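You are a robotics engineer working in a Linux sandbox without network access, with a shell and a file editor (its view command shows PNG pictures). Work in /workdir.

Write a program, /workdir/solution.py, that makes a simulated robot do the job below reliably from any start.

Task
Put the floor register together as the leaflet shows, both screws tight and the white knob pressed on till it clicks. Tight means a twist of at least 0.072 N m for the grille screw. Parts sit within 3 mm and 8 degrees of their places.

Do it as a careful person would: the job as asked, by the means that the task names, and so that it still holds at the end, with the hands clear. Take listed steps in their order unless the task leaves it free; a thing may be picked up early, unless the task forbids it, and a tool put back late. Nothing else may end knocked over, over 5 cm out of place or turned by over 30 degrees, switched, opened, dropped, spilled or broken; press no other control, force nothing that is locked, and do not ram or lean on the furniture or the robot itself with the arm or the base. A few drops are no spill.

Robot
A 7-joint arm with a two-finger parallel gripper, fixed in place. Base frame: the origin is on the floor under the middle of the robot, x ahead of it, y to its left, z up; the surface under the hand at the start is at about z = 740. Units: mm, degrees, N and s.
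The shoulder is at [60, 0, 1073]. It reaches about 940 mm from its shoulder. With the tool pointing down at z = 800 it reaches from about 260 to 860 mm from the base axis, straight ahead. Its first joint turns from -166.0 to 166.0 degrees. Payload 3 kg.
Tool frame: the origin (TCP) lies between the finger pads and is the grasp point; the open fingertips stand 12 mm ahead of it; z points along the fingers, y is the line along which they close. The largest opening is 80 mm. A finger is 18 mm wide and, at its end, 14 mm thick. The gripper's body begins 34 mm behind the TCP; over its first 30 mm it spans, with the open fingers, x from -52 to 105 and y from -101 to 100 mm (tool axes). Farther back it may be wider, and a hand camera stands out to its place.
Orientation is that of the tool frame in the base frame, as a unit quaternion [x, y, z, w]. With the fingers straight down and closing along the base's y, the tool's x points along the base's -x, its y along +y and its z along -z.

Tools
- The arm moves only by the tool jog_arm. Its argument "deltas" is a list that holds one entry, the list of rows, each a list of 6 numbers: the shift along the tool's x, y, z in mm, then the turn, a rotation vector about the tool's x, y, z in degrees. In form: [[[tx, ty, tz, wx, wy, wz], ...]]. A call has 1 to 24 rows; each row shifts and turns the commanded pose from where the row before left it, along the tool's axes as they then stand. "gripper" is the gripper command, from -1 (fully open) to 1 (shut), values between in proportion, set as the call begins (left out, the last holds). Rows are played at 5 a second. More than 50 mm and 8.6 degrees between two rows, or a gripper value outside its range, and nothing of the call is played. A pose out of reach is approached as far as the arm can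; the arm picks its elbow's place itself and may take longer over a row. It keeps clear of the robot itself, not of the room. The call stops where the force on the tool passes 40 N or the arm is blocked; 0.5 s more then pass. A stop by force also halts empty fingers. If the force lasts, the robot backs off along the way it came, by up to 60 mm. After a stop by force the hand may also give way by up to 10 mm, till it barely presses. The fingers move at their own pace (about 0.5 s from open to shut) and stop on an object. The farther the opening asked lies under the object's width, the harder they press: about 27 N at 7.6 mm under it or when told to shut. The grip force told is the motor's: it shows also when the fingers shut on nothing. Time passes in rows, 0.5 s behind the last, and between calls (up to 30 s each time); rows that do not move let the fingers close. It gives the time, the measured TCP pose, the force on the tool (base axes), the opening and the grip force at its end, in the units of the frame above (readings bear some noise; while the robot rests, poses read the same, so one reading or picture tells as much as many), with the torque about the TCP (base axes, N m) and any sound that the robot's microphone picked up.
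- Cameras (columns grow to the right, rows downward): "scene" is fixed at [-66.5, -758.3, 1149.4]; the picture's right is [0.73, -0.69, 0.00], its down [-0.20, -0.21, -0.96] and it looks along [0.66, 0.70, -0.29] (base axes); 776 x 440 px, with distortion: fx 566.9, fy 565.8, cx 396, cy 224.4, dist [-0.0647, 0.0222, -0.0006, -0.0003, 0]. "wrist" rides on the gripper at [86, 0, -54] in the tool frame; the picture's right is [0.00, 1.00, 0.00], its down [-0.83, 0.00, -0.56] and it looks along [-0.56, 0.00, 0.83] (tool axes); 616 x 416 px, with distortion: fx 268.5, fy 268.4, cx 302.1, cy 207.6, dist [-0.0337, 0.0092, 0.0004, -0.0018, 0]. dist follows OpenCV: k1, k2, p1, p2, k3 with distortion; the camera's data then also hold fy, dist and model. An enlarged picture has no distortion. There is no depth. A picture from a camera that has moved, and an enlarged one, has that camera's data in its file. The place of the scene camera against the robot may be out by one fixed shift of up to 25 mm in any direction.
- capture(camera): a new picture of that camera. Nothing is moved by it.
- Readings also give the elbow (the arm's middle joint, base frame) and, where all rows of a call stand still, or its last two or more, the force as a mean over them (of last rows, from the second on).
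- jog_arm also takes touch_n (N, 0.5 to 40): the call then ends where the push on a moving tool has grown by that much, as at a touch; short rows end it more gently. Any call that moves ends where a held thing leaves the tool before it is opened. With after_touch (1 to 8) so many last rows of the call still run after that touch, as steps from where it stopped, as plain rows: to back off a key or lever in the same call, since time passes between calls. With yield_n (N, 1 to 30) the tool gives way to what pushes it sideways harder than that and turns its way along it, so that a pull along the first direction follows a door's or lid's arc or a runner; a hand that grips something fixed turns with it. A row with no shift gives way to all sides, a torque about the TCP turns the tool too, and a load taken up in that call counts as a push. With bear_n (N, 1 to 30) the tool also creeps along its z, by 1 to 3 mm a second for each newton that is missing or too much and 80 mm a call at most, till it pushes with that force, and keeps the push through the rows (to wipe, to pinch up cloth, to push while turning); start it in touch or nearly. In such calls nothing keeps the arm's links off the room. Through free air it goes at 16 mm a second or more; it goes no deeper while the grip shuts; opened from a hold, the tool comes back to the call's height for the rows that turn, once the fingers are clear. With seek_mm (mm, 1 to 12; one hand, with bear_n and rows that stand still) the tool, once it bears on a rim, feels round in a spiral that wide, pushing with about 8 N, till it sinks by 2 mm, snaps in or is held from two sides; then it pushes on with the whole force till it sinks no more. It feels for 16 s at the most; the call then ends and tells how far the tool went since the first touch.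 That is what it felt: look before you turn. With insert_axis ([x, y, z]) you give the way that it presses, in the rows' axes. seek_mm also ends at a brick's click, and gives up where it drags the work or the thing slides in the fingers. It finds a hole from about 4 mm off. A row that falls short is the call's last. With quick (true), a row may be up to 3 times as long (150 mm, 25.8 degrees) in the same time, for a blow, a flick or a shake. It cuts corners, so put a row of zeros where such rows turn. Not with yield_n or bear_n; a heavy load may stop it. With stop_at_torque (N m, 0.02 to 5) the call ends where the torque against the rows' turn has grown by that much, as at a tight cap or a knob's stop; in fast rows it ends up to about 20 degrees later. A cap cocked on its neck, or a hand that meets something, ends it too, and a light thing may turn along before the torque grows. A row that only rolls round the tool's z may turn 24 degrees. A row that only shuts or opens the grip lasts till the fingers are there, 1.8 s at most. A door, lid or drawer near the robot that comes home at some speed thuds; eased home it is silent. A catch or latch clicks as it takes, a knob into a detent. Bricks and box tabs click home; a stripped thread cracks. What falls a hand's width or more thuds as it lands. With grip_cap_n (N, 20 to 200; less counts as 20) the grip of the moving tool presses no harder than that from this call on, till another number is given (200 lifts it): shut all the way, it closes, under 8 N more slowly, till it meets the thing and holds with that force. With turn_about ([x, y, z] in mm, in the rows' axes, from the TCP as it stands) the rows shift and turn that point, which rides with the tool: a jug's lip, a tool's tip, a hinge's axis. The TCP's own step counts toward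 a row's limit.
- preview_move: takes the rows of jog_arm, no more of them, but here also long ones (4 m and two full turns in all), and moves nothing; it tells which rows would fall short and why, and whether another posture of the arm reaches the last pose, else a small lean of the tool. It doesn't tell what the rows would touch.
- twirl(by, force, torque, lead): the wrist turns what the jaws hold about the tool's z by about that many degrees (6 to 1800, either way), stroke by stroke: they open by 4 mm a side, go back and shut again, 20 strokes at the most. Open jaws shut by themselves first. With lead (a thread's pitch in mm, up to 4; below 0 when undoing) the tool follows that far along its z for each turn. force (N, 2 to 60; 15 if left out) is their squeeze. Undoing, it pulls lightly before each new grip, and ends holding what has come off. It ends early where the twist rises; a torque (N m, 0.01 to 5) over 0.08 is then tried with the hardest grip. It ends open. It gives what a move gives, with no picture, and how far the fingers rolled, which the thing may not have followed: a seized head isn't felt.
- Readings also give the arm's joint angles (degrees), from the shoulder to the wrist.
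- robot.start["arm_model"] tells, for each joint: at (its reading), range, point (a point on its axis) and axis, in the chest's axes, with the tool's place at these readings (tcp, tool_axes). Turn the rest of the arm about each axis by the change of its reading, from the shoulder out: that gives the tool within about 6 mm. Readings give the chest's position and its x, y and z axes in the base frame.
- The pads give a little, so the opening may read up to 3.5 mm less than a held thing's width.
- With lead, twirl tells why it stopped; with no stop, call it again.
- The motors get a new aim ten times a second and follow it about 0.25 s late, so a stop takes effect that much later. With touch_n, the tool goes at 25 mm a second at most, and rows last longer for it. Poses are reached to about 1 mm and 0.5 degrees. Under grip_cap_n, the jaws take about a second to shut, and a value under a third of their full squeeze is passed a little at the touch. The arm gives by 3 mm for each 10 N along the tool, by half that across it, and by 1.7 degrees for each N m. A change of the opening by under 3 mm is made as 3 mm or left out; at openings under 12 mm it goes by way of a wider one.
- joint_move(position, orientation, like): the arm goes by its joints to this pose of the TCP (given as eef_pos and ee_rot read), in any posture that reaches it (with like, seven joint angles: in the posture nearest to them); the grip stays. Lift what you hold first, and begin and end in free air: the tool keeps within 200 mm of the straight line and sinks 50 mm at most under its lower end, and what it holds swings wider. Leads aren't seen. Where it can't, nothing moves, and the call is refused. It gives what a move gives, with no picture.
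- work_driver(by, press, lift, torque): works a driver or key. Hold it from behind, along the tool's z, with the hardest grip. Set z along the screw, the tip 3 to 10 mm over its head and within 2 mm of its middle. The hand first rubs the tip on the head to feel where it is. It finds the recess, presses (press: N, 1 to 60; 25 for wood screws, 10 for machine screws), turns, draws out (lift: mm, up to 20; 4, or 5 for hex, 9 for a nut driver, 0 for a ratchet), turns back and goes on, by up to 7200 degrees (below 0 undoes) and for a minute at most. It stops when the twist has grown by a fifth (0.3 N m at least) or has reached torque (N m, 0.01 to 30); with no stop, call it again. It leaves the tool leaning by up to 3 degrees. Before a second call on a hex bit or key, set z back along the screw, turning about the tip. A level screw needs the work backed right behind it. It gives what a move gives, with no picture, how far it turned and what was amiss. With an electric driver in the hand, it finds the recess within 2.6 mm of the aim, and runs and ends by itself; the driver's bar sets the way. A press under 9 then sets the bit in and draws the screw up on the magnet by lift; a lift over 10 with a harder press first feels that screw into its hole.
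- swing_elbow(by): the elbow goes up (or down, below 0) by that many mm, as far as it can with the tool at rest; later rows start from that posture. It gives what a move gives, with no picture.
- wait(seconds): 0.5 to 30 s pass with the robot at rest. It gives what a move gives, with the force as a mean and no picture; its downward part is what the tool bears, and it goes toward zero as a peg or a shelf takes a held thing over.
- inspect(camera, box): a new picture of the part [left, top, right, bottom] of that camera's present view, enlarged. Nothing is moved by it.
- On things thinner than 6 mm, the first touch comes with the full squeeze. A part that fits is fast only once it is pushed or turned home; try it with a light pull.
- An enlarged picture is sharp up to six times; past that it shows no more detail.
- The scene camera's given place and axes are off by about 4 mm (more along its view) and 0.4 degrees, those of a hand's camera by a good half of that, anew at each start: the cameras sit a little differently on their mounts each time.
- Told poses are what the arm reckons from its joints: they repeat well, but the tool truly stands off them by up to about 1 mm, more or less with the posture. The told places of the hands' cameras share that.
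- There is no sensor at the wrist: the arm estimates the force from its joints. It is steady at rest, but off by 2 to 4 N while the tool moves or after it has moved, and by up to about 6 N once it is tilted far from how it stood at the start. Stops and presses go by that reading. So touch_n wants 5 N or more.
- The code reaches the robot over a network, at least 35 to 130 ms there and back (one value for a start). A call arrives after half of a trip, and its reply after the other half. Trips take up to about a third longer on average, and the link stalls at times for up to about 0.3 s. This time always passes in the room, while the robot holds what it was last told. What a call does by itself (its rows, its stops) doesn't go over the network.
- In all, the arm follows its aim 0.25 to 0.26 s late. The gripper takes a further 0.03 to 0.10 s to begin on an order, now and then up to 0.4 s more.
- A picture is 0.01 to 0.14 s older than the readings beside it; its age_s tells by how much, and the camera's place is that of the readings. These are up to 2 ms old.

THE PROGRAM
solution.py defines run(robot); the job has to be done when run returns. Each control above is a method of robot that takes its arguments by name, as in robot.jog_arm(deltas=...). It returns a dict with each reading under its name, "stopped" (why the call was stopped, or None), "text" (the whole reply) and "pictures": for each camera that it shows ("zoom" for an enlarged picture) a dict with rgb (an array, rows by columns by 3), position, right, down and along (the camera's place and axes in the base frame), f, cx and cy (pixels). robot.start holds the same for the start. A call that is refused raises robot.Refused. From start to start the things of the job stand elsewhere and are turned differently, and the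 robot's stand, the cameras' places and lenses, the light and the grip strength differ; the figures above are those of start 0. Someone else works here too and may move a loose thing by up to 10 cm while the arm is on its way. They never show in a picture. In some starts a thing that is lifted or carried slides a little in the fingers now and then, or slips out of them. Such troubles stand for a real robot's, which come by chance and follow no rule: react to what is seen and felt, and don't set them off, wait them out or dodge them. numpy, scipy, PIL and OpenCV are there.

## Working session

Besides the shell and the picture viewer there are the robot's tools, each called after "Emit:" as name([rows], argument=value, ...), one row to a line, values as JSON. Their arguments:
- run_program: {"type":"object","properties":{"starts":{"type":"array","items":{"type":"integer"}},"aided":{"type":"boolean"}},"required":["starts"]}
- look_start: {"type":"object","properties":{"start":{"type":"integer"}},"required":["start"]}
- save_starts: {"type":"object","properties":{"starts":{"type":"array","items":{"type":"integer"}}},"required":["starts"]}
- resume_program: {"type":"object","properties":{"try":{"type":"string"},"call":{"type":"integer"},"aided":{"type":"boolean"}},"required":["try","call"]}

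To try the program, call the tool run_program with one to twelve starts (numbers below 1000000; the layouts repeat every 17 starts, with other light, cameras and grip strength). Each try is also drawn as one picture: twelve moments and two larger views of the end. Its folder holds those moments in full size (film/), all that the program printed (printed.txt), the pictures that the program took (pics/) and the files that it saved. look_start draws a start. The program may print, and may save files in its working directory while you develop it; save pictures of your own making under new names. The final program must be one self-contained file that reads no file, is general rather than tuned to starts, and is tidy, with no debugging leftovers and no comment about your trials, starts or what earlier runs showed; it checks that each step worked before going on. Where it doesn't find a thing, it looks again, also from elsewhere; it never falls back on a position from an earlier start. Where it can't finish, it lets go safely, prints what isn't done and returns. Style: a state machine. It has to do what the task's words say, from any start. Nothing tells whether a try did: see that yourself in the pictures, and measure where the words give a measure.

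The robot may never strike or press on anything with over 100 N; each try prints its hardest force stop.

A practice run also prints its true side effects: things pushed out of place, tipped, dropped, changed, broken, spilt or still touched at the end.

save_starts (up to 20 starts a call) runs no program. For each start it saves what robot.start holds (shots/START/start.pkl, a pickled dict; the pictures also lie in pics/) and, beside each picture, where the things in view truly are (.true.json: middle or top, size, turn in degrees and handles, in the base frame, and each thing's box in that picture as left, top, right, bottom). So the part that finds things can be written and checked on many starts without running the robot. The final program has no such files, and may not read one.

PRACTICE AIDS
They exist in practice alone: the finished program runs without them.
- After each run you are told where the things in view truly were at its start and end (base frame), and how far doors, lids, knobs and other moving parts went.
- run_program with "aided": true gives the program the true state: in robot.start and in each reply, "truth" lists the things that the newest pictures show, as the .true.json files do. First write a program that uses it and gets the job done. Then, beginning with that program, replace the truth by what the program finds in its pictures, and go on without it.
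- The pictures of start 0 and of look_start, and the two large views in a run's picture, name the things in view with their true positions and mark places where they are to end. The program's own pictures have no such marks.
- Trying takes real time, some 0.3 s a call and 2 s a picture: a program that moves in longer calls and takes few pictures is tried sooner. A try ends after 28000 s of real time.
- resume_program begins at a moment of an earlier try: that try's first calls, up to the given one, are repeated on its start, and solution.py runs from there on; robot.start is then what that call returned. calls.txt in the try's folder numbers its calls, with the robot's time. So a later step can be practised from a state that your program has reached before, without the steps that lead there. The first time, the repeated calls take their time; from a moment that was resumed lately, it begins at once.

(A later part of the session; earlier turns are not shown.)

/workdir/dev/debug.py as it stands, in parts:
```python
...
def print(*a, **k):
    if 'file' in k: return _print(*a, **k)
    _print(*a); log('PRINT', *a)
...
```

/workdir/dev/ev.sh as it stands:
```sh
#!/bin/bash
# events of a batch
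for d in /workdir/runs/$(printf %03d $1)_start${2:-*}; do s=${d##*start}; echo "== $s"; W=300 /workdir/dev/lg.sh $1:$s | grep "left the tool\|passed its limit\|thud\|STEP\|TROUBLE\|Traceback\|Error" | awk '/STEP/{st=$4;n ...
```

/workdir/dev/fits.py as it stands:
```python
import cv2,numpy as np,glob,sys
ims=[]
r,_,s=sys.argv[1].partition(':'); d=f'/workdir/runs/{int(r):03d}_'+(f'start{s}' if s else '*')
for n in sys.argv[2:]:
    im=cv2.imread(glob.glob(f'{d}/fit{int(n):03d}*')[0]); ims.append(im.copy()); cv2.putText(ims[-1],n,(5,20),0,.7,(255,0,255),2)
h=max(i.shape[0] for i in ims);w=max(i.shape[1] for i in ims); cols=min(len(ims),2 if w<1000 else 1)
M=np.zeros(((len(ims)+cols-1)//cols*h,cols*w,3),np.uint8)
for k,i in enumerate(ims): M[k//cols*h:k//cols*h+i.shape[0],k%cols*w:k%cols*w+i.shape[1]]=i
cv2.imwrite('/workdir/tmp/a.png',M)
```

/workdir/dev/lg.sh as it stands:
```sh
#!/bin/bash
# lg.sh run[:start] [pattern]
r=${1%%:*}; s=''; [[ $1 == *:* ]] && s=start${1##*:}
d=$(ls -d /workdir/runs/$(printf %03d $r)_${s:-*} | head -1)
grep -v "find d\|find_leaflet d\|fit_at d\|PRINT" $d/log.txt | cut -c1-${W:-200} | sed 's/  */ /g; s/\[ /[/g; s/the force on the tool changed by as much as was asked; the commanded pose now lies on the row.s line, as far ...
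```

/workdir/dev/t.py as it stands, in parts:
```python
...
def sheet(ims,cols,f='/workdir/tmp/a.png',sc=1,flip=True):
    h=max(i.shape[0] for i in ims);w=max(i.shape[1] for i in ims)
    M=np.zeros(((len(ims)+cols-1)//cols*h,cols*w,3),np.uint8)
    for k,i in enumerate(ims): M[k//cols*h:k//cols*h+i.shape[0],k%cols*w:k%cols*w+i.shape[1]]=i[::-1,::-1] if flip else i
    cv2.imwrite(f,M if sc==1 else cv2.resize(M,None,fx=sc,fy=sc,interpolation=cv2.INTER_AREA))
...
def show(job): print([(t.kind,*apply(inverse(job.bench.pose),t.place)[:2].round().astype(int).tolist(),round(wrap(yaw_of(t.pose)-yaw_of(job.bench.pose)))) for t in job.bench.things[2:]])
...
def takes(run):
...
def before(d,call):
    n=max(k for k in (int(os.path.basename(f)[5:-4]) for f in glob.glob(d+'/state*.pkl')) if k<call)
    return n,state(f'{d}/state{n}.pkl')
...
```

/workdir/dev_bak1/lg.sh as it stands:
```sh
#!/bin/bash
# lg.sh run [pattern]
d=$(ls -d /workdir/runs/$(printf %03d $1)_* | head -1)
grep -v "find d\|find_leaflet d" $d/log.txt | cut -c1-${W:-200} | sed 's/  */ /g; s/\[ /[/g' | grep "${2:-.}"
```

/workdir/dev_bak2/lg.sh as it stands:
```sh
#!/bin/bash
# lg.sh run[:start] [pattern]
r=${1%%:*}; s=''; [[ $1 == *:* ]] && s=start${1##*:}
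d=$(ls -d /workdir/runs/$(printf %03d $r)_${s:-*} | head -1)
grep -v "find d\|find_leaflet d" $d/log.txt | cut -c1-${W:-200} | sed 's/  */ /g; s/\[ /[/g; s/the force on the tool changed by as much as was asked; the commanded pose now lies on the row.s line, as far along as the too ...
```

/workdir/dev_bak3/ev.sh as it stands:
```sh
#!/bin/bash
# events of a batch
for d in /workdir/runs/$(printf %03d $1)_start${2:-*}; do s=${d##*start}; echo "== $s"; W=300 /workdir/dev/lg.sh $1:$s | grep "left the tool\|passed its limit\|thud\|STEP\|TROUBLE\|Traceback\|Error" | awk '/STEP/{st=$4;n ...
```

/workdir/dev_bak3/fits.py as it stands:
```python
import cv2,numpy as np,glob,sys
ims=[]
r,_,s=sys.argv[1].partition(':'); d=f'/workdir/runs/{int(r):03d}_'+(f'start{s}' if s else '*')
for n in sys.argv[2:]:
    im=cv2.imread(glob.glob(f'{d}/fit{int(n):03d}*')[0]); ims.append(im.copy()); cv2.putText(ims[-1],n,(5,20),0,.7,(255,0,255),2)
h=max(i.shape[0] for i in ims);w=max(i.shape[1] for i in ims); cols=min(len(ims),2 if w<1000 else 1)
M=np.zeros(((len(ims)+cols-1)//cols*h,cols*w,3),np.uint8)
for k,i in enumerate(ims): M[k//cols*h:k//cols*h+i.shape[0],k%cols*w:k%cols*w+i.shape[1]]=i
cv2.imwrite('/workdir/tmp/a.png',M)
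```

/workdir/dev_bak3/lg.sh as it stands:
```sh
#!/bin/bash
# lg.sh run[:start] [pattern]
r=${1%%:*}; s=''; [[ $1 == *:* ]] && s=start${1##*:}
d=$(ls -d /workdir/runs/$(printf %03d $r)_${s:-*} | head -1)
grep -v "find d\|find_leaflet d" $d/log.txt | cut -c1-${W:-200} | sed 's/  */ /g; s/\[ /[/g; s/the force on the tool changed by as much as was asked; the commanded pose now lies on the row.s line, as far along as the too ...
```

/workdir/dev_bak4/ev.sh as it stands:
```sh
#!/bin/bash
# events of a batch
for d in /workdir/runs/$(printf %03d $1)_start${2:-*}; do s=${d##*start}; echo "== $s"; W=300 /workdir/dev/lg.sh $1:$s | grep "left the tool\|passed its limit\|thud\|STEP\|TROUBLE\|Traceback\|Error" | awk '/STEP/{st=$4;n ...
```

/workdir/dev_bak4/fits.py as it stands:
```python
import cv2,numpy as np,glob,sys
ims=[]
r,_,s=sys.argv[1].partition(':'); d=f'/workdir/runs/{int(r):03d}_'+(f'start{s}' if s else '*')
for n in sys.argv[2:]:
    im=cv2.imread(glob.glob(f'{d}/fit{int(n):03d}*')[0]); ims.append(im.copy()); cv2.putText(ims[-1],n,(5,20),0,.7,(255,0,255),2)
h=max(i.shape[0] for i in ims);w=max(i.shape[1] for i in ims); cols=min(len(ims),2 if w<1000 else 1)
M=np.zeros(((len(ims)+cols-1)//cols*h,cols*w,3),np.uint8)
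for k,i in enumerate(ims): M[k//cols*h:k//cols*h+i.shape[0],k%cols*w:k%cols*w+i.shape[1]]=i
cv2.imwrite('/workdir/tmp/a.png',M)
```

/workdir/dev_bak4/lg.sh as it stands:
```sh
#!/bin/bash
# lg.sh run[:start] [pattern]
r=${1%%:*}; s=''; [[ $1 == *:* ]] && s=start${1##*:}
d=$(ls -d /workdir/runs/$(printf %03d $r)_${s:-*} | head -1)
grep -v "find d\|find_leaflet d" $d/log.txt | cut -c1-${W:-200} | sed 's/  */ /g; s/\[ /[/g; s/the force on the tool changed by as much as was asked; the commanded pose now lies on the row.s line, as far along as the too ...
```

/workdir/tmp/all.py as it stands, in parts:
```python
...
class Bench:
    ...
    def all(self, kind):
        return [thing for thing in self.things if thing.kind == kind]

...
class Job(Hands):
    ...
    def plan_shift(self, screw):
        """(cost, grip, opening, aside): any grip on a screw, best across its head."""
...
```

View /workdir/tmp/a.png

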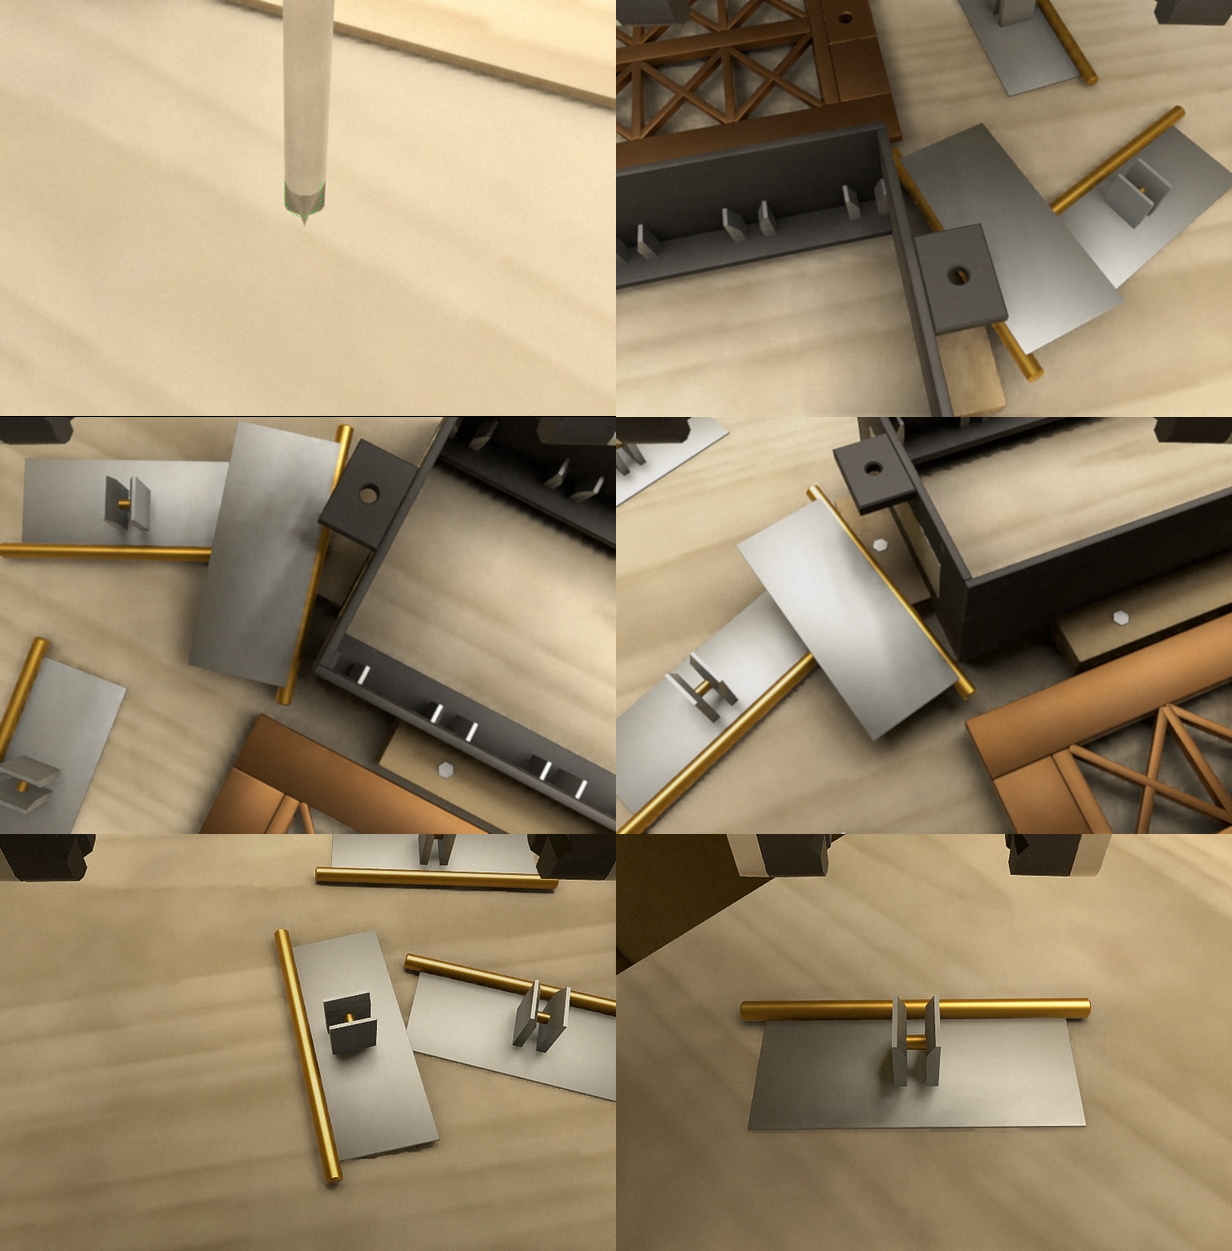

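```bash
cd /workdir && W=250 dev/lg.sh 48:165 | sed -n '/STEP take_bar/,$p' | grep -v settle | head -32; echo; W=250 dev/lg.sh 48:172 | sed -n '/STEP take_bar/,$p' | grep -v "jog_arm" | head -40
```

```text
[205 350s] STEP take_bar
[208 355s] fit#100 BAR refit d [-3.23 0.56 0. 0. 0. -0.07] score 0.71 n 379 at [577.7 -277.56 745. ] 88.5
[211 360s] fit#101 BAR refit d [0.13 1.23 2.66 -2. -0.06 0.05] score 0.74 n 641 at [576.47 -277.4 747.66] 88.5
[213 364s] feel [-0. -0. -54.36] False h 48.2 aim [-0.12 -0.76 0.59] F [0.6, 1.4, 0.9]
[216 368s] grip 0 -> 3.9 33.9
[217 371s] STEP seat_bar
[221 378s] fit#102 ? check_hold[0.42, 0.34, 0.32, 0.32] d [0. 0.34 0. -0.04 -0. -0.19] score 0.42 n 158 at [546.56 51.02 777.64] 89.8
[221 378s] TROUBLE seat_bar the tie bar does not sit in the fingers as it should
[223 381s] STEP seat_bar
[227 386s] fit#103 ? check_hold[0.45, 0.36, 0.35, 0.3] d [0. 0.34 0. -0.04 -0. -0.26] score 0.45 n 158 at [546.36 50.72 777.34] 89.7
[227 386s] TROUBLE seat_bar the tie bar does not sit in the fingers as it should
[231 395s] jog_arm {'touch_n': 8} -> stopped in row 3: touch [575. -277.4 805.1] F [-0.8 1. -0.7] w 3.5 
[231 395s] feel [-0. -0. -17.] True h 65.1 aim [0. 0. 0.] F [-0.8, 1.0, -0.7]
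[232 396s] grip 15.5 -> 15.4 0.1
[234 400s] STEP find_stray
[252 430s] SEARCH tie bar [327.88 28.74 28.16] -> (array([328.19, 29.37, 7.65]), 'x', array([1. , -0.03, 0. ]), 'z', array([-0. , -0.09, 1. ])) []
[252 430s] STEP check_louvers
[255 443s] fit#186 LOUVER louver_seated d [0.2 -0.21 0. 0. 0. 0.27] score 0.91 n 168 at [546.2 176.79 752. ] -89.6
[255 443s] fit#187 LOUVER louver_seated d [-0.67 -0.18 0. 0. 0. 0.23] score 0.63 n 167 at [546.28 135.67 752. ] -89.7
[255 443s] fit#188 LOUVER louver_seated d [-0.49 -0.19 0. 0. 0. 0.14] score 0.57 n 167 at [546.34 93.49 752. ] -89.8
[255 443s] fit#189 LOUVER louver_seated d [-1. 0.25 0. 0. 0. 0.03] score 0.48 n 166 at [546.84 52. 752. ] -89.9
[255 443s] fit#190 LOUVER louver_seated d [1.13 0.41 0. 0. 0. -0.23] score 0.74 n 166 at [547.06 7.86 752. ] -90.1
[255 443s] fit#191 LOUVER louver_seated d [0.56 0.07 0. 0. 0. -0.68] score 0.61 n 167 at [546.79 -33.56 752. ] -90.6
[255 443s] fit#192 LOUVER louver_seated d [-0.72 0.18 0. 0. 0. 0.03] score 0.79 n 167 at [546.96 -74.29 752. ] -89.9
[255 443s] STEP take_bar
[258 448s] fit#193 BAR refit d [0.26 -1.79 0. 0. 0. -0.02] score 0.46 n 380 at [574.65 -277.37 747.65] -91.5
[258 448s] TROUBLE take_bar the tie bar is not where it was
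[260 452s] STEP find_stray
[278 481s] SEARCH tie bar [328.19 29.37 7.65] -> (array([329.07, 29.16, 7.65]), 'x', array([-1. , 0.03, 0. ]), 'z', array([-0. , -0.09, 1. ])) []
[278 481s] STEP check_louvers
[281 495s] fit#276 LOUVER louver_seated d [-0.14 0.01 0. 0. 0. 0.26] score 0.90 n 168 at [546.42 177.14 752. ] -89.7
[281 495s] fit#277 LOUVER louver_seated d [-0.99 -0.06 0. 0. 0. 0.23] score 0.62 n 168 at [546.41 135.99 752. ] -89.7

[193 327s] STEP take_bar
[196 331s] fit#65 BAR refit d [-1.09 0.63 0. 0. 0. -0.14] score 0.75 n 379 at [572.49 -211.67 745. ] 85.5
[199 337s] fit#66 BAR refit d [0.11 1.16 2.33 -1.49 -0.09 0.07] score 0.74 n 656 at [571.34 -211.47 747.33] 85.6
[201 341s] feel [-0. -0. -54.68] False h 47.2 aim [0.35 -0.11 -0.11] F [0.2, 0.8, 0.3]
[203 343s] settle 2 miss [0.25 -0.1 -0.12 0.12 0.2 -0.21] aim [0.59 -0.21 -0.33] j [7. 34. -26. 124. 34. 27. -132.]
[204 344s] grip 0 -> 4.0 28.1
[205 347s] STEP seat_bar
[209 355s] fit#67 ? check_hold[0.69, 0.68, 0.63, 0.58] d [0. -0.35 0. 0.04 -0. -0.3 ] score 0.69 n 157 at [545.95 150.82 781.01] 89.7
[209 355s] held tie bar [0.38 -0.35 36.78] x [-57.3 -0.3 0.21] y [-0.3 57.3 -0.04]
[209 355s] fit#68 FRAME_RIM refit_frame d [-0. -0.72 -0.17 0. 0.21 0.06] score 1.00 n 118 at [545.03 150.91 739.83] -89.9
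[210 356s] settle 1 miss [0.45 -0.15 0.01 0.04 -0.05 0.11] aim [0.45 -0.15 0.01] j [44. 23. -24. 135. 22. 26. -89.]
[211 359s] feel [-0. -0. -20.] True h 57.9 aim [0. 0. 0.] F [-0.8, 0.1, 1.8]
[214 362s] fit#69 ? check_hold[0.71, 0.66, 0.64, 0.57] d [0. 0.03 0. -0. 0. 0.05] score 0.71 n 161 at [545.12 150.82 781.01] 89.7
[214 362s] held tie bar [0.38 -0.32 36.78] x [-57.3 -0.26 0.21] y [-0.26 57.3 -0.04]
[214 362s] fit#70 FRAME_RIM refit_frame d [0. -0.7 0.17 0. 0.2 0.08] score 1.00 n 118 at [545.05 150.91 740.17] -89.9
[217 366s] settle 3 miss [-0.35 -0.31 -0.18 0.04 -0.05 0.14] aim [0.05 -0.61 -0.06] j [43. 23. -23. 135. 22. 25. -88.]
[218 369s] feel [-0. -0. -20.] True h 58.1 aim [0. 0. 0.] F [-0.9, 0.0, 1.1]
[221 372s] fit#71 ? check_hold[0.7, 0.69, 0.6, 0.52] d [0. 0.16 0. -0.02 0. 0.17] score 0.70 n 138 at [545.16 151.32 780.91] 90.3
[221 372s] held tie bar [0.38 -0.16 36.78] x [-57.3 -0.09 0.21] y [-0.09 57.3 -0.02]
[221 372s] fit#72 FRAME_RIM refit_frame d [0. -0.65 0.26 0. 0.19 0.05] score 1.00 n 117 at [545.1 150.91 740.26] -89.9
[222 373s] settle 1 miss [0.55 -0.13 -0.19 0.02 -0.05 0.25] aim [0.55 -0.13 -0.19] j [42. 23. -23. 135. 21. 25. -88.]
[223 376s] feel [-0. -0. -20.] True h 58.1 aim [0. 0. 0.] F [-0.3, 0.7, -1.3]
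[226 379s] fit#73 ? check_hold[0.71, 0.66, 0.65, 0.62] d [0. -0.16 0. 0.02 -0. -0.15] score 0.71 n 162 at [545.97 151.28 780.31] 90.1
[226 379s] held tie bar [0.38 -0.32 36.78] x [-57.3 -0.24 0.21] y [-0.24 57.3 -0.04]
[226 379s] fit#74 FRAME_RIM refit_frame d [0. -0.68 -0.16 0. 0.2 0.05] score 1.00 n 117 at [545.07 150.91 739.84] -89.9
[227 380s] settle 1 miss [0.05 -0.03 -0.49 -0.04 0.03 0.02] aim [0.05 -0.03 -0.49] j [42. 23. -22. 135. 21. 25. -88.]
[228 383s] feel [-0. -0. -20.] True h 62.6 aim [0. 0. 0.] F [1.1, -0.1, -0.4]
[231 386s] fit#75 ? check_hold[0.81, 0.66, 0.64, 0.57] d [0. 0.13 0. -0.02 0. -0.02] score 0.81 n 149 at [545.19 152.63 780.41] 90.1
[231 386s] held tie bar [0.38 -0.19 36.78] x [-57.3 -0.27 0.21] y [-0.27 57.3 -0.02]
[231 386s] fit#76 FRAME_RIM refit_frame d [0. -0.72 -0.22 0. 0.2 0.04] score 1.00 n 115 at [545.03 150.91 739.78] -89.9
[233 388s] settle 2 miss [0.25 -0.03 -0.59 -0.14 0.11 0. ] aim [1.29 0.24 -0.88] j [41. 23. -22. 135. 20. 25. -88.]
[234 392s] feel [-0. -0. -20.] True h 58.2 aim [0. 0. 0.] F [-0.4, 3.7, 1.0]
[234 392s] TROUBLE seat_bar the tie bar does not go down onto the pins
[236 394s] STEP seat_bar
[240 399s] fit#77 ? check_hold[0.72, 0.72, 0.66, 0.61] d [0. 0.17 0. -0.02 -0. 0.28] score 0.72 n 140 at [545.82 150.03 780.71] 90.3
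[240 399s] held tie bar [0.38 -0.02 36.78] x [-57.3 0.01 0.21] y [0.01 57.3 -0. ]
[240 399s] fit#78 FRAME_RIM refit_frame d [-0. -0.59 0.02 0. 0.2 0.05] score 1.00 n 119 at [545.16 150.91 740.02] -89.9
[243 403s] settle 3 miss [-0.15 0.36 -0.09 -0.08 0.03 -0.13] aim [-1.55 0.18 -0.55] j [40. 23. -20. 135. 19. 25. -86.]
[244 406s] feel [-0. -0. -20.] True h 57.9 aim [0. 0. 0.] F [-0.9, -2.0, 1.8]
[247 409s] fit#79 ? check_hold[0.72, 0.69, 0.66, 0.59] d [0. -0.26 0. 0.03 0. -0.28] score 0.72 n 162 at [545.57 150.91 781.02] 89.6
```

```bash
cd /workdir && for d in runs/04[68]_start*; do s=${d##*start}; r=${d:5:3}; echo $s $(W=200 dev/lg.sh $((10#$r)):$s | sed -n '/STEP take_bar/,/STEP clear_screws\|TROUBLE/p' | grep "BAR refit\|held tie\|feel.*-20\|check_bar d\|check_hold" | sed 's/.*BAR refit d \[[^ ]* [^ ]* \([^ ]*\) \([^ ]*\).*score \([0-9.]*\).*/R z\1 r\2 s\3;/; s/.*held tie bar \[[^ ]* [^ ]* \([^]]*\)\].*/H\1;/; s/.*True h \([0-9.]*\).*/touch \1;/; s/.*check_bar d \[[^ ]* [^ ]* \([^ ]*\).*/seen \1/; s/.*check_hold\(\[[^]]*\]\).*/\1/' | head -6); done; python3 dev/fits.py 48:165 101 102 193
```

```text
148
149 R z0. r0. s0.74; R z-0.61 r0.63 s0.78; [0.72, 0.72, 0.64, 0.42] H36.71; [197 342s] feel [-0. -0. -20.] False h 55.1 aim [-0.39 -1.32 2.17] F [-2.3, -0.6, 2.2] seen 0.83
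150 R z0. r0. s0.75; R z0.85 r-1.93 s0.78; [0.45, 0.41, 0.36, 0.36] R z0. r0. s0.71; R z-0.38 r-0.38 s0.80; [0.85, 0.83, 0.82, 0.82]
151 R z0. r0. s0.79; R z-0.15 r0.65 s0.81; [0.86, 0.79, 0.67, 0.6] H36.25; [203 339s] feel [-0. -0. -20.] False h 55.0 aim [-0.03 0.18 2.33] F [-3.2, -0.4, 5.4] seen 0.55
152
153 R z0. r0. s0.71; R z-1.37 r0.23 s0.76; [0.81, 0.81, 0.76, 0.64] H36.77; [208 353s] feel [-0. -0. -20.] False h 54.4 aim [-0.06 0.03 1.15] F [-2.3, -0.8, 1.6] seen 0.74
154 R z0. r0. s0.74; R z-0.21 r-1.2 s0.75; [0.54, 0.53, 0.47, 0.37] H37.02; [201 358s] feel [-0. -0. -20.] False h 55.6 aim [-0.91 0.14 2.57] F [-2.6, 0.6, 3.4] seen 0.65
155 R z0. r0. s0.74; R z0.68 r-1.36 s0.75; [0.79, 0.79, 0.78, 0.71] H37.44; [323 566s] feel [-0. -0. -20.] False h 57.2 aim [0.11 0.26 3.76] F [-3.0, -0.7, 5.1] seen 0.25
156 R z0. r0. s0.64; R z-0.43 r0.23 s0.77; [0.64, 0.62, 0.51, 0.48] H36.83; [227 389s] feel [-0. -0. -20.] False h 55.7 aim [-0.17 -0.07 2.87] F [-3.5, 1.4, 7.3] seen -0.05
157 R z0. r0. s0.76; R z-0.71 r-0.61 s0.80; [0.65, 0.57, 0.54, 0.44] H36.71; [233 398s] feel [-0. -0. -20.] False h 54.9 aim [-0.34 -0.23 2.19] F [-1.8, -1.5, 2.2] seen 0.64
159 R z0. r0. s0.72; R z0.1 r-2.02 s0.77; [0.62, 0.62, 0.56, 0.49] H37.03; [205 351s] feel [-0. -0. -20.] False h 55.9 aim [-0.19 2.2 4.4 ] F [0.4, 0.0, 4.4] seen 0.53
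160 R z0. r0. s0.73; R z-0.12 r0.85 s0.75; [0.72, 0.71, 0.63, 0.59] H36.94; [245 422s] feel [-0. -0. -20.] False h 55.7 aim [0.57 1.43 1.63] F [-0.3, -2.0, 3.1] seen 0.92
161 R z0. r0. s0.77; R z-1.66 r0.02 s0.79; [0.69, 0.68, 0.54, 0.49] H37.26; [229 401s] feel [-0. -0. -20.] False h 54.8 aim [0.76 0.34 1.89] F [-2.6, -0.4, 3.5] seen 0.41
162 R z0. r0. s0.78; R z0.14 r1.04 s0.84; [0.79, 0.79, 0.72, 0.64] H37.17; [199 348s] feel [-0. -0. -20.] False h 56.0 aim [0.72 -0.55 2.86] F [-3.5, -0.4, 6.1] seen 0.43
163
164 R z0. r0. s0.71; R z-0.06 r-0.12 s0.71; [0.52, 0.51, 0.49, 0.46] H36.66; touch 55.9; seen 1.91
165 R z0. r0. s0.71; R z2.66 r-2. s0.74; [0.42, 0.34, 0.32, 0.32] R z0. r0. s0.46; R z0. r0. s0.44; R z0. r0. s0.45;
166
167 R z0. r0. s0.77; R z1.52 r-0.94 s0.78; [0.82, 0.82, 0.74, 0.68] H37.38; touch 57.8; seen 2.02
168 R z0. r0. s0.78; R z1.72 r1.01 s0.80; [0.78, 0.78, 0.69, 0.57] H36.87; touch 57.8; [0.83, 0.83, 0.76, 0.63]
169 R z0. r0. s0.73; R z-0.55 r-0.53 s0.81; [0.51, 0.51, 0.51, 0.47] H36.55; [290 504s] feel [-0. -0. -20.] False h 55.2 aim [-0.68 0.58 1.01] F [-0.3, 0.0, 5.2] seen 0.91
170 R z0. r0. s0.61; R z0.83 r1.61 s0.72; [0.63, 0.61, 0.59, 0.5] H36.79; touch 57.3; seen 0.53
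171 R z0. r0. s0.72; R z-0.38 r-0.33 s0.79; [0.81, 0.81, 0.79, 0.69] H37.08; touch 55.4; seen 0.78
172 R z0. r0. s0.75; R z2.33 r-1.49 s0.74; [0.69, 0.68, 0.63, 0.58] H36.78; touch 57.9; [0.71, 0.66, 0.64, 0.57]
```

View /workdir/tmp/a.png

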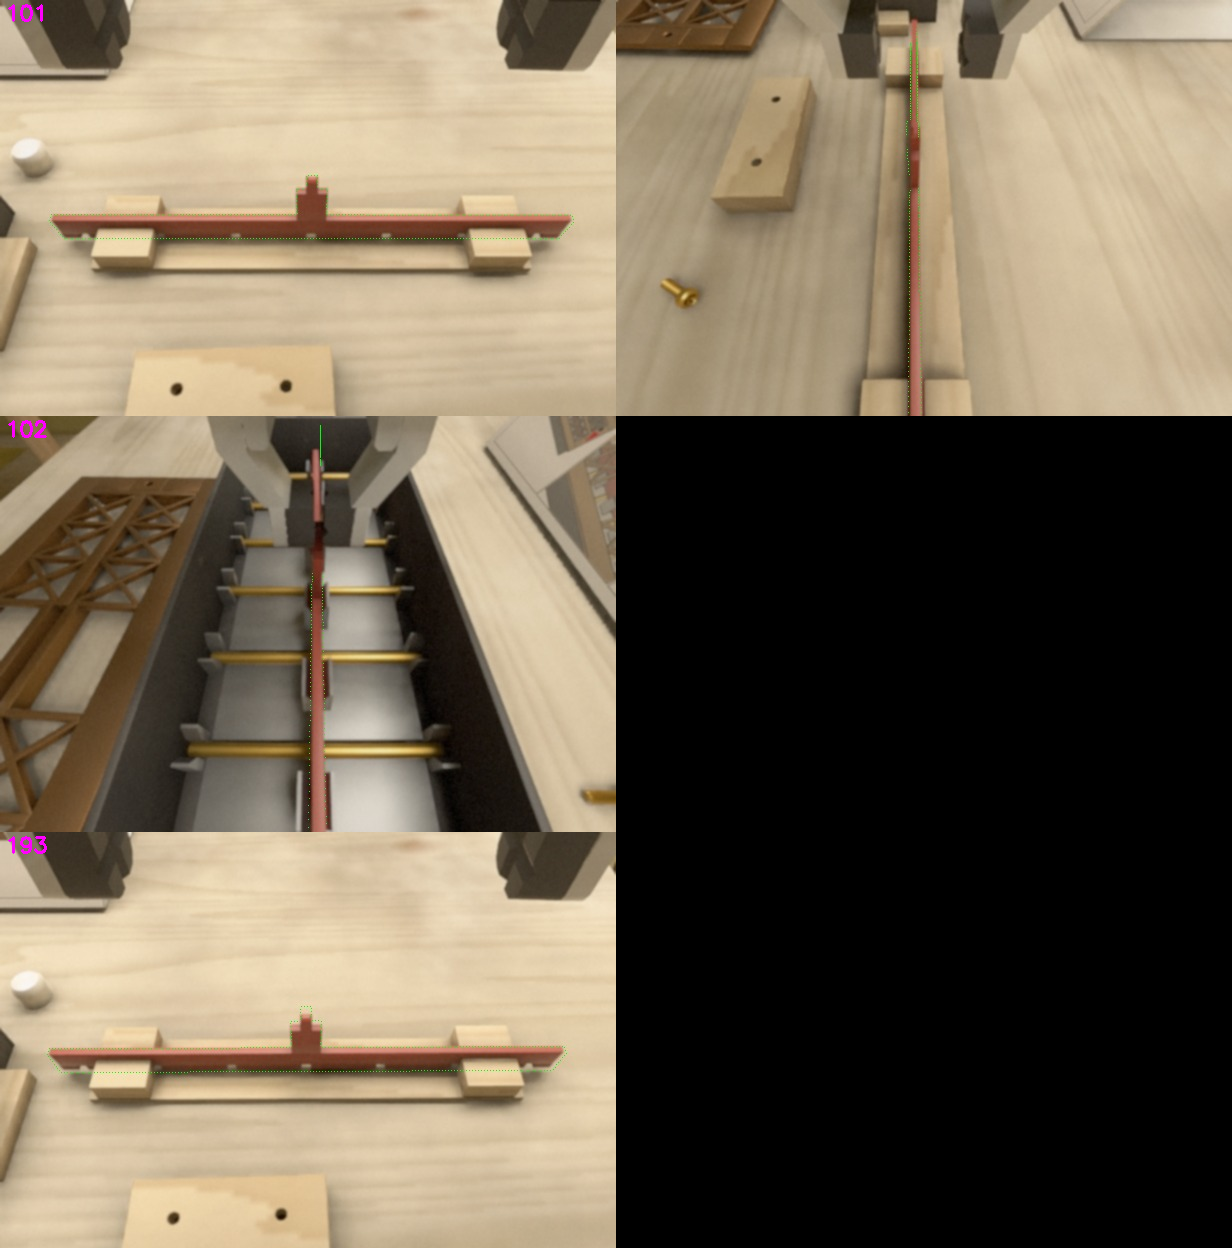

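```bash
cd /workdir && W=220 dev/lg.sh 48:172 | sed -n '/^\[27[0-9] /,$p' | grep -v "settle\|LOUVER\|jog_arm\|check_louvers" | head -42; echo; W=220 dev/lg.sh 48:164 | sed -n '/STEP clear_screws/,$p' | grep  "STEP\|locate \|TROUB\|SEARCH\|locate_screw" | sed 's/ d \[[^]]*\]//' | head -30
```

```text
[272 449s] feel [-0. -0. -17.] False h 52.3 aim [-1.48 0.64 0.2 ] F [-0.1, 0.2, -1.4]
[273 452s] feel [-0. -0. -16.] True h 43.7 aim [0. 0. 0.] F [0.2, 1.0, 0.3]
[274 453s] grip 16.0 -> 16.0 0.0
[276 456s] STEP find_stray
[294 485s] SEARCH tie bar [364.4 26.1 6.94] -> (array([363.65, 26.03, 5.87]), 'x', array([1. , -0.07, 0. ]), 'z', array([-0.01, -0.14, 0.99])) []
[297 493s] STEP take_bar
[300 498s] fit#128 BAR refit d [0.42 -2.51 0. 0. 0. 0.04] score 0.46 n 380 at [569.35 -212.97 745.87] -94.1
[300 498s] TROUBLE take_bar the tie bar is not where it was
[302 502s] STEP find_stray
[320 530s] SEARCH tie bar [363.65 26.03 5.87] -> (array([364.12, 26.05, 5.55]), 'x', array([1. , -0.07, 0. ]), 'z', array([-0.01, -0.13, 0.99])) []
[323 539s] STEP take_bar
[326 544s] fit#170 BAR refit d [-0.03 -2.37 0. 0. 0. -0.01] score 0.46 n 380 at [569.54 -213.01 745.55] -94.1
[326 544s] TROUBLE take_bar the tie bar is not where it was
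[328 548s] STEP find_stray
[346 576s] SEARCH tie bar [364.12 26.05 5.55] -> (array([363.47, 26.11, 5.12]), 'x', array([1. , -0.07, 0. ]), 'z', array([-0.01, -0.13, 0.99])) []
[349 589s] STEP take_bar
[352 593s] fit#260 BAR refit d [0.33 -2.01 0. 0. 0. -0. ] score 0.47 n 380 at [569.93 -212.75 745.12] -94.1
[352 593s] TROUBLE take_bar the tie bar is not where it was
[354 597s] STEP find_stray
[372 626s] SEARCH tie bar [363.47 26.11 5.12] -> (array([363.44, 26.15, 4.85]), 'x', array([1. , -0.07, 0. ]), 'z', array([-0.01, -0.13, 0.99])) []
[375 634s] STEP take_bar
[378 639s] fit#302 BAR refit d [0.45 -2.03 0. 0. 0. -0.01] score 0.47 n 380 at [569.94 -212.83 744.85] -94.1
[378 639s] TROUBLE take_bar the tie bar is not where it was
[380 643s] STEP find_stray
[398 671s] SEARCH tie bar [363.44 26.15 4.85] -> (array([363.41, 26.11, 5.92]), 'x', array([-1. , 0.07, -0. ]), 'z', array([-0.01, -0.14, 0.99])) []
[398 671s] STEP take_stray
[401 682s] feel [-0. -0. -36.] False h 70.5 aim [0.57 0.75 0.08] F [0.1, 1.4, 0.2]
[404 686s] feel [-0. -0. -14.] False h 57.0 aim [0.95 0.31 0.86] F [-1.2, 1.2, 0.0]
[405 688s] grip 0 -> 15.5 28.4
[406 689s] grip 21.5 -> 21.5 0.0
[406 689s] TROUBLE take_stray the fingers missed the tie bar
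[408 693s] STEP find_stray
[426 721s] SEARCH tie bar [363.41 26.11 5.92] -> (array([362.91, 26.07, 5.44]), 'x', array([1. , -0.07, 0. ]), 'z', array([-0.01, -0.14, 0.99])) []
[429 733s] STEP take_bar
[432 738s] fit#426 BAR refit d [-0.82 -2.37 0. 0. 0. 0.06] score 0.47 n 380 at [569.61 -211.02 745.44] -94.1
[432 738s] TROUBLE take_bar the tie bar is not where it was
[434 742s] STEP find_stray
[452 770s] SEARCH tie bar [362.91 26.07 5.44] -> (array([361.68, 26.49, 5.26]), 'x', array([1. , -0.07, 0. ]), 'z', array([-0.01, -0.15, 0.99])) []
[452 770s] STEP take_stray
[456 785s] feel [-0. -0. -36.] False h 56.6 aim [0.35 0.71 -0.36] F [-0.1, 0.9, 0.1]
[459 790s] feel [-0. -0. -14.] False h 43.0 aim [0.1 0.04 -0.11] F [-0.5, -0.3, 0.1]
[460 791s] grip 0 -> 4.0 28.0

[238 405s] STEP clear_screws
[249 420s] fit#155 SCREW locate_screw[1.0, 1.0, 0.99, 0.76] score 1.00 n 310 at [277.81 -169.73 754.74] -27.9
[249 420s] locate [72.75 -227.37 6. ] -> (array([73.91, -228.14, 14.74]), array([0.86, -0.45, -0.25]))
[255 430s] fit#156 SCREW locate_screw[0.81, 0.8, 0.8, 0.79] score 0.81 n 294 at [283.74 -220.32 751.98] 153.1
[255 430s] locate [104.75 -189.37 6. ] -> (array([105.51, -188.2 , 11.98]), array([-0.6 , 0.31, -0.74]))
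[269 457s] STEP find_stray
[278 472s] fit#157 SCREW locate_screw[0.88, 0.87, 0.87, 0.87] score 0.88 n 314 at [526.74 -4.01 743.61] -45.2
[278 472s] locate [-218.8 -162.66 6. ] -> (array([-219.26, -169.11, 3.61]), array([0.69, -0.7 , -0.19]))
[278 472s] SEARCH screw [-219.14 -169.26 3.6 ] -> (array([-219.26, -169.11, 3.61]), 'x', array([0. , 0.98, -0.19]), 'z', array([-0. , 0.19, 0.98])) []
[278 472s] STEP check_bar
[281 478s] STEP clear_screws
[281 478s] STEP take_grille
[292 500s] STEP seat_grille
[302 516s] STEP check_grille
[305 522s] STEP take_screw
[311 534s] fit#163 SCREW locate_screw[0.88, 0.87, 0.87, 0.87] score 0.88 n 321 at [527.28 -4.05 743.11] -45.3
[311 534s] locate [-219.22 -162.72 2.4 ] -> (array([-219.61, -168.69, 3.11]), array([0.69, -0.7 , -0.18]))
[322 553s] STEP insert_screw
[337 580s] STEP run_in_screw
[349 702s] STEP take_screw
[352 707s] locate [106.88 -192.37 7.2 ] -> None
[352 707s] TROUBLE take_screw the screw is not where it was
[354 711s] STEP find_stray
[369 731s] locate [-105.08 -74.08 6. ] -> None
[375 740s] locate [122.61 -15.46 67. ] -> None
[384 754s] locate [82.22 -15.28 67. ] -> None
[396 776s] fit#169 SCREW locate_screw[0.53, 0.52, 0.51, 0.5] score 0.53 n 159 at [528.27 -160.93 741.52] 179.4
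[396 776s] locate [-105.07 -63.84 6. ] -> None
[411 800s] locate [-573.17 32.99 6. ] -> None
[411 800s] SEARCH screw [105.51 -188.2 11.98] -> None []
```

```bash
cd /workdir && cat > tmp/t1.py <<'E'
exec(open('/workdir/dev/t.py').read())
d='/workdir/runs/048_start164'
T=takes(d); ims=[p.rgb[:,:,::-1] for p in T if 250<p.call<256 or 303<p.call<306 or 370<p.call<376]
print([p.call for p in T if 250<p.call<256 or 303<p.call<306 or 370<p.call<376])
ims.append([p for p in T if 292<p.call<300][0].rgb[:,:,::-1])
sheet(ims,2)
n,job=before(d,282); show(job); s=job.bench.all('screw'); print([job.plan_shift(x) is not None for x in s])
E
python3 tmp/t1.py
```

```text
[252, 255, 305, 372, 375]
[('leaflet', 63, 105, 8), ('grille', 32, -166, 173), ('driver', 289, -135, -7), ('knob', 237, 2, 0), ('fitted louver', -126, 0, 0), ('fitted louver', -84, 0, 0), ('fitted louver', -42, 0, 0), ('fitted louver', 0, 0, 0), ('fitted louver', 42, 0, 0), ('fitted louver', 84, 0, 0), ('fitted louver', 126, 0, 0), ('stand', 407, 20, 10), ('tie bar', 0, 0, 0), ('screw', 106, -188, -72), ('screw', -219, -169, 90)]
[False, True]
```

View /workdir/tmp/a.png

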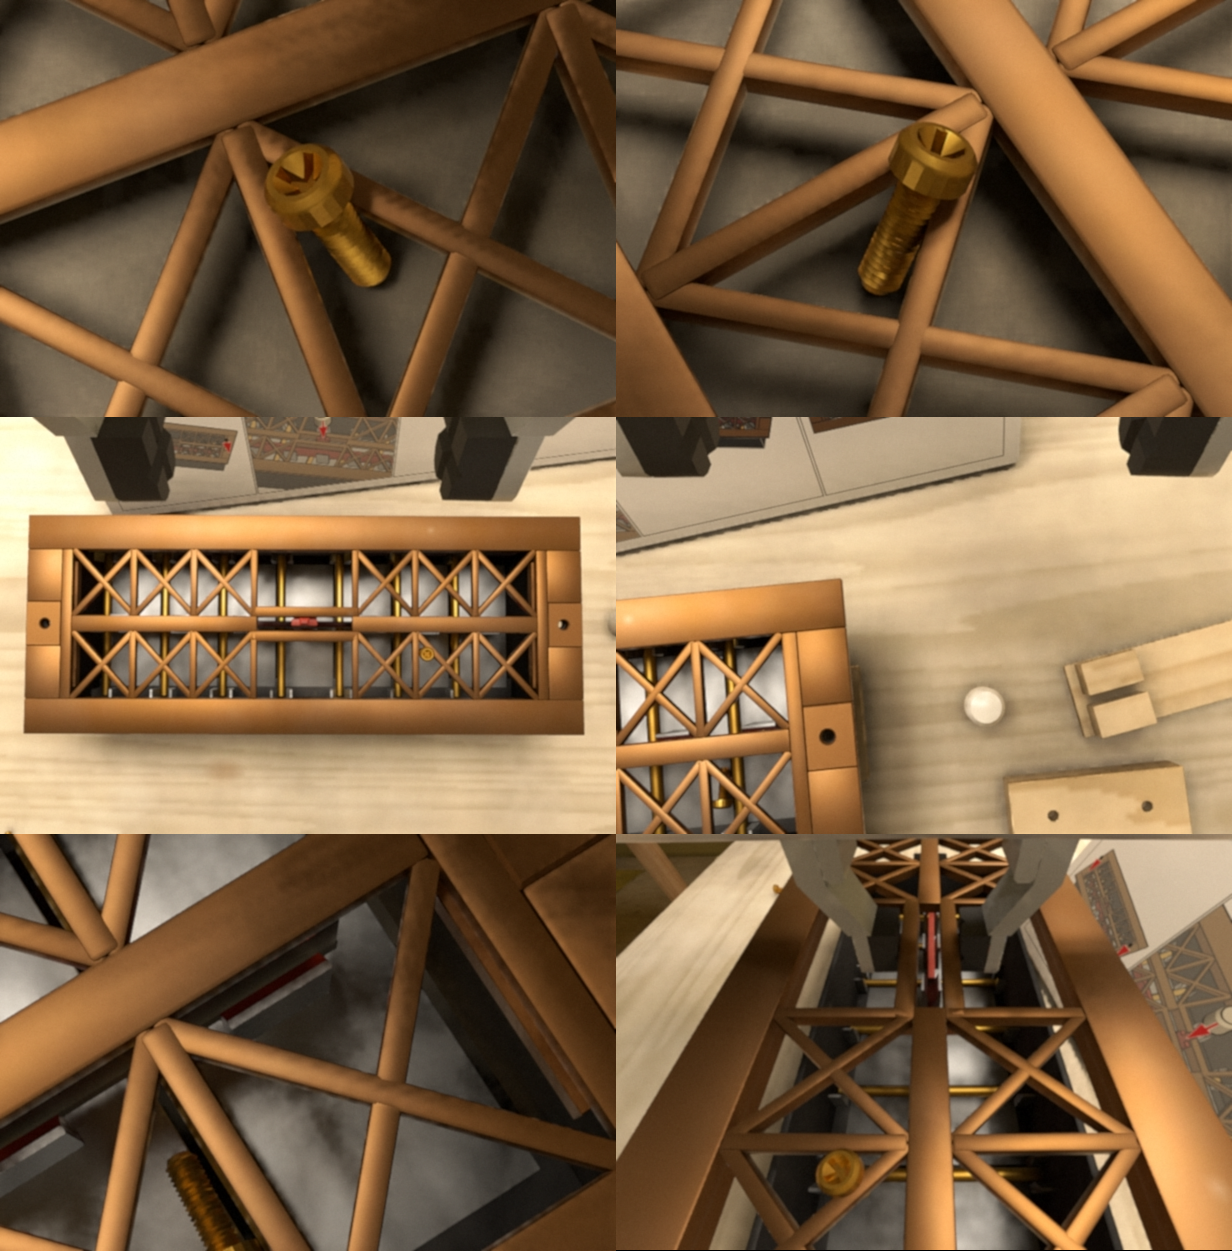

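```bash
cd /workdir && N=6 C=150 dev/ev.sh 48 "16[12789]"; W=170 dev/lg.sh 48:161 "knob \[\|STEM\|held knob\|STEP set_knob" | head -30; grep -h "depth" runs/048_*/log.txt | awk '{printf "%s %s %.1f %s %s; ", $3, ($4=="then"?"then":""), ($4=="then"?$5:$4), ($4=="then"?$6:$5), ($4=="then"?$7:$6)}'; echo; for s in 167 169; do W=200 dev/lg.sh 48:$s | grep -B7 "missed the screw" | grep -v "settle\|jog_arm"; done
```

```text
== 161
take_louver [48 88s] the fingers missed the louver
run_in_screw [424 930s] twirl {'by': np.float64(629.9999999999998), 'force': 15} -> LIMIT 40 N ; [545.4 162.9 813.3] F [-1.6 0.8 1.2] w 15.0 ... torqu
take_knob [511 1288s] the knob does not stand handy
set_knob_on [615 1464s] the knob does not go onto the stem
== 162
take_screw [375 772s] {'touch_n': 6} -> row 11: LIMIT 54 N ; [345. -198.4 755.4] F [-3.7 2.4 2.5] w 18.0 
align_driver [439 1002s] the driver does not meet the table
align_driver [457 1050s] the driver does not meet the table
align_driver [462 1063s] the driver does not meet the table
align_driver [480 1111s] the driver does not meet the table
align_driver [485 1124s] the driver does not meet the table
== 167
clear_screws [245 402s] the fingers missed the screw
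tighten_screw [438 956s] {} -> row 9: LEFT; [597.7 -178.1 981. ] F [0.7 -1. -1.5] w 0.0 
== 168
take_louver [51 93s] {} -> row 5: LEFT; [594.2 405.3 783. ] F [0.8 -0.2 -0.9] w 0.0 
take_louver [80 146s] the fingers missed the louver
take_bar [252 433s] {'gripper': 1.0} -> row 1: LIMIT 40 N ; [582. -346. 783.6] F [1.1 -0.8 1.7] w 4.1 
return_driver [490 1179s] {} -> row 22: LEFT; [365.9 -197.9 914.3] F [2. -1.9 -0.3] w 0.0 
== 169
take_louver [116 196s] the louver is not where it was
take_louver [181 307s] no louver lies handy
clear_screws [320 558s] the fingers missed the screw
clear_screws [339 593s] {'touch_n': 6} -> row 10: LIMIT 40 N ; [343.6 134.6 765.2] F [1.2 -0.4 0.2] w 17.9 
take_screw [451 892s] {'gripper': 1.0} -> row 2: LIMIT 49 N ; [435.7 22.2 753.8] F [1.7 0. 1.1] w 7.8 
[534 1327s] SEARCH knob [173.42 102.83 0. ] -> (array([174.93, 105.46, -1.29]), 'x', array([-0., 1., 0.]), 'z', array([0., 0., 1.])) []
[563 1384s] SEARCH knob [219.88 -125.96 0.3 ] -> (array([219.06, -126.66, -1.16]), 'x', array([-0., 1., 0.]), 'z', array([0., 0., 1.])) []
[571 1401s] STEP set_knob_on
[575 1408s] held knob [-0.24 -0.1 15.09] x [-57.3 0. 0.18] y [0. 57.3 -0. ]
[575 1408s] fit#141 STEM set_knob_on d [-1.58 2.3 0. 0. 0. 0. ] score 0.55 n 51 at [545.89 2.7 759. ] -90.1
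[579 1415s] knob [1.13 0.16 0.92]
[582 1418s] held knob [-1.18 -0.12 15.93] x [-57.3 0. 0.65] y [-0. 57.3 -0. ]
[582 1418s] fit#143 STEM set_knob_on d [-0.9 1.58 0. 0. 0. 0. ] score 0.33 n 63 at [545.16 2.01 759. ] -90.1
[585 1423s] knob [0.74 -0.83 -0.52]
[588 1426s] held knob [-0.64 -0.23 15.41] x [-57.29 0. 0.78] y [-0. 57.3 -0. ]
[588 1426s] fit#145 STEM set_knob_on d [-0.43 1.59 0. 0. 0. 0. ] score 0.30 n 63 at [545.18 1.55 759. ] -90.1
[594 1435s] knob [0.75 -0.08 -0.3 ]
[597 1438s] held knob [-2.65 -0.05 17.51] x [-57.28 0. 1.57] y [-0. 57.3 0. ]
[597 1438s] fit#147 STEM set_knob_on d [0.85 1.33 0. 0. 0. 0. ] score 0.33 n 63 at [544.91 0.26 759. ] -90.1
[600 1444s] knob [0.51 0.38 -1.32]
[603 1447s] held knob [-3.99 -0.24 18.62] x [-57.25 0. 2.34] y [0. 57.3 0. ]
[603 1447s] fit#149 STEM set_knob_on d [1.87 1.71 0. 0. 0. 0. ] score 0.38 n 64 at [545.29 -0.76 759. ] -90.1
[609 1456s] knob [1.02 0.65 -2.94]
[612 1459s] held knob [-0.47 -0.1 15.64] x [-57.27 -0. 1.95] y [0. 57.3 0. ]
[612 1459s] fit#151 STEM set_knob_on d [2.16 1.77 0. 0. 0. 0. ] score 0.33 n 64 at [545.36 -1.05 759. ] -90.1
[615 1464s] knob [0.29 0.33 0.28]
[617 1468s] STEP set_knob_on
[621 1472s] held knob [-0.56 0.03 15.52] x [-57.26 -0. 2.19] y [-0. 57.3 0. ]
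[621 1472s] fit#153 STEM set_knob_on d [1.21 1.59 0. 0. 0. 0. ] score 0.41 n 64 at [545.18 -0.09 759. ] -90.1
[623 1477s] knob [0.44 -0.18 -8.29]
depth  11.9 [ 1.28; depth  9.9 [-0. -0.07; depth  12.1 [ 1.49; depth  11.5 [ 0.77; depth  11.1 [ 1.09; depth  9.4 [ 0.47; depth  11.5 [ 1.11; depth  10.9 [ 0.99; depth  11.7 [ 0.97; depth  11.5 [ 0.94; depth  11.7 [ 1.07; depth  12.0 [ 1.27; depth  11.8 [ 0.96; depth  11.4 [ 0.12; depth  11.4 [ 0.56; 
[237 387s] locate [265.25 51.63 6. ] -> (array([259.47, 46.82, 3.73]), array([0.8 , -0.58, -0.16]))
[240 394s] feel [-0. -0. -31.] False h 38.0 aim [0.69 0.82 0.49] F [0.9, -1.9, -0.6]
[243 400s] feel [-0. -0. -16.5] True h 23.5 aim [0. 0. 0.] F [-0.4, -0.1, -1.6]
[244 401s] grip 0 -> 0.0 25.3
[245 402s] grip 17.8 -> 17.8 0.1
[245 402s] TROUBLE clear_screws the fingers missed the screw
[313 545s] locate [178.63 -108.25 6. ] -> (array([172.44, -105.25, 3.58]), array([-0.3 , -0.94, -0.16]))
[316 551s] feel [-0. -0. -31.] False h 37.6 aim [0.02 0.2 -0.6 ] F [0.5, 1.9, 0.0]
[318 555s] feel [-0. -0. -16.5] True h 24.9 aim [0. 0. 0.] F [0.8, -0.4, 1.8]
[319 557s] grip 0 -> 0.0 28.6
[320 558s] grip 17.8 -> 17.9 0.1
[320 558s] TROUBLE clear_screws the fingers missed the screw
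```

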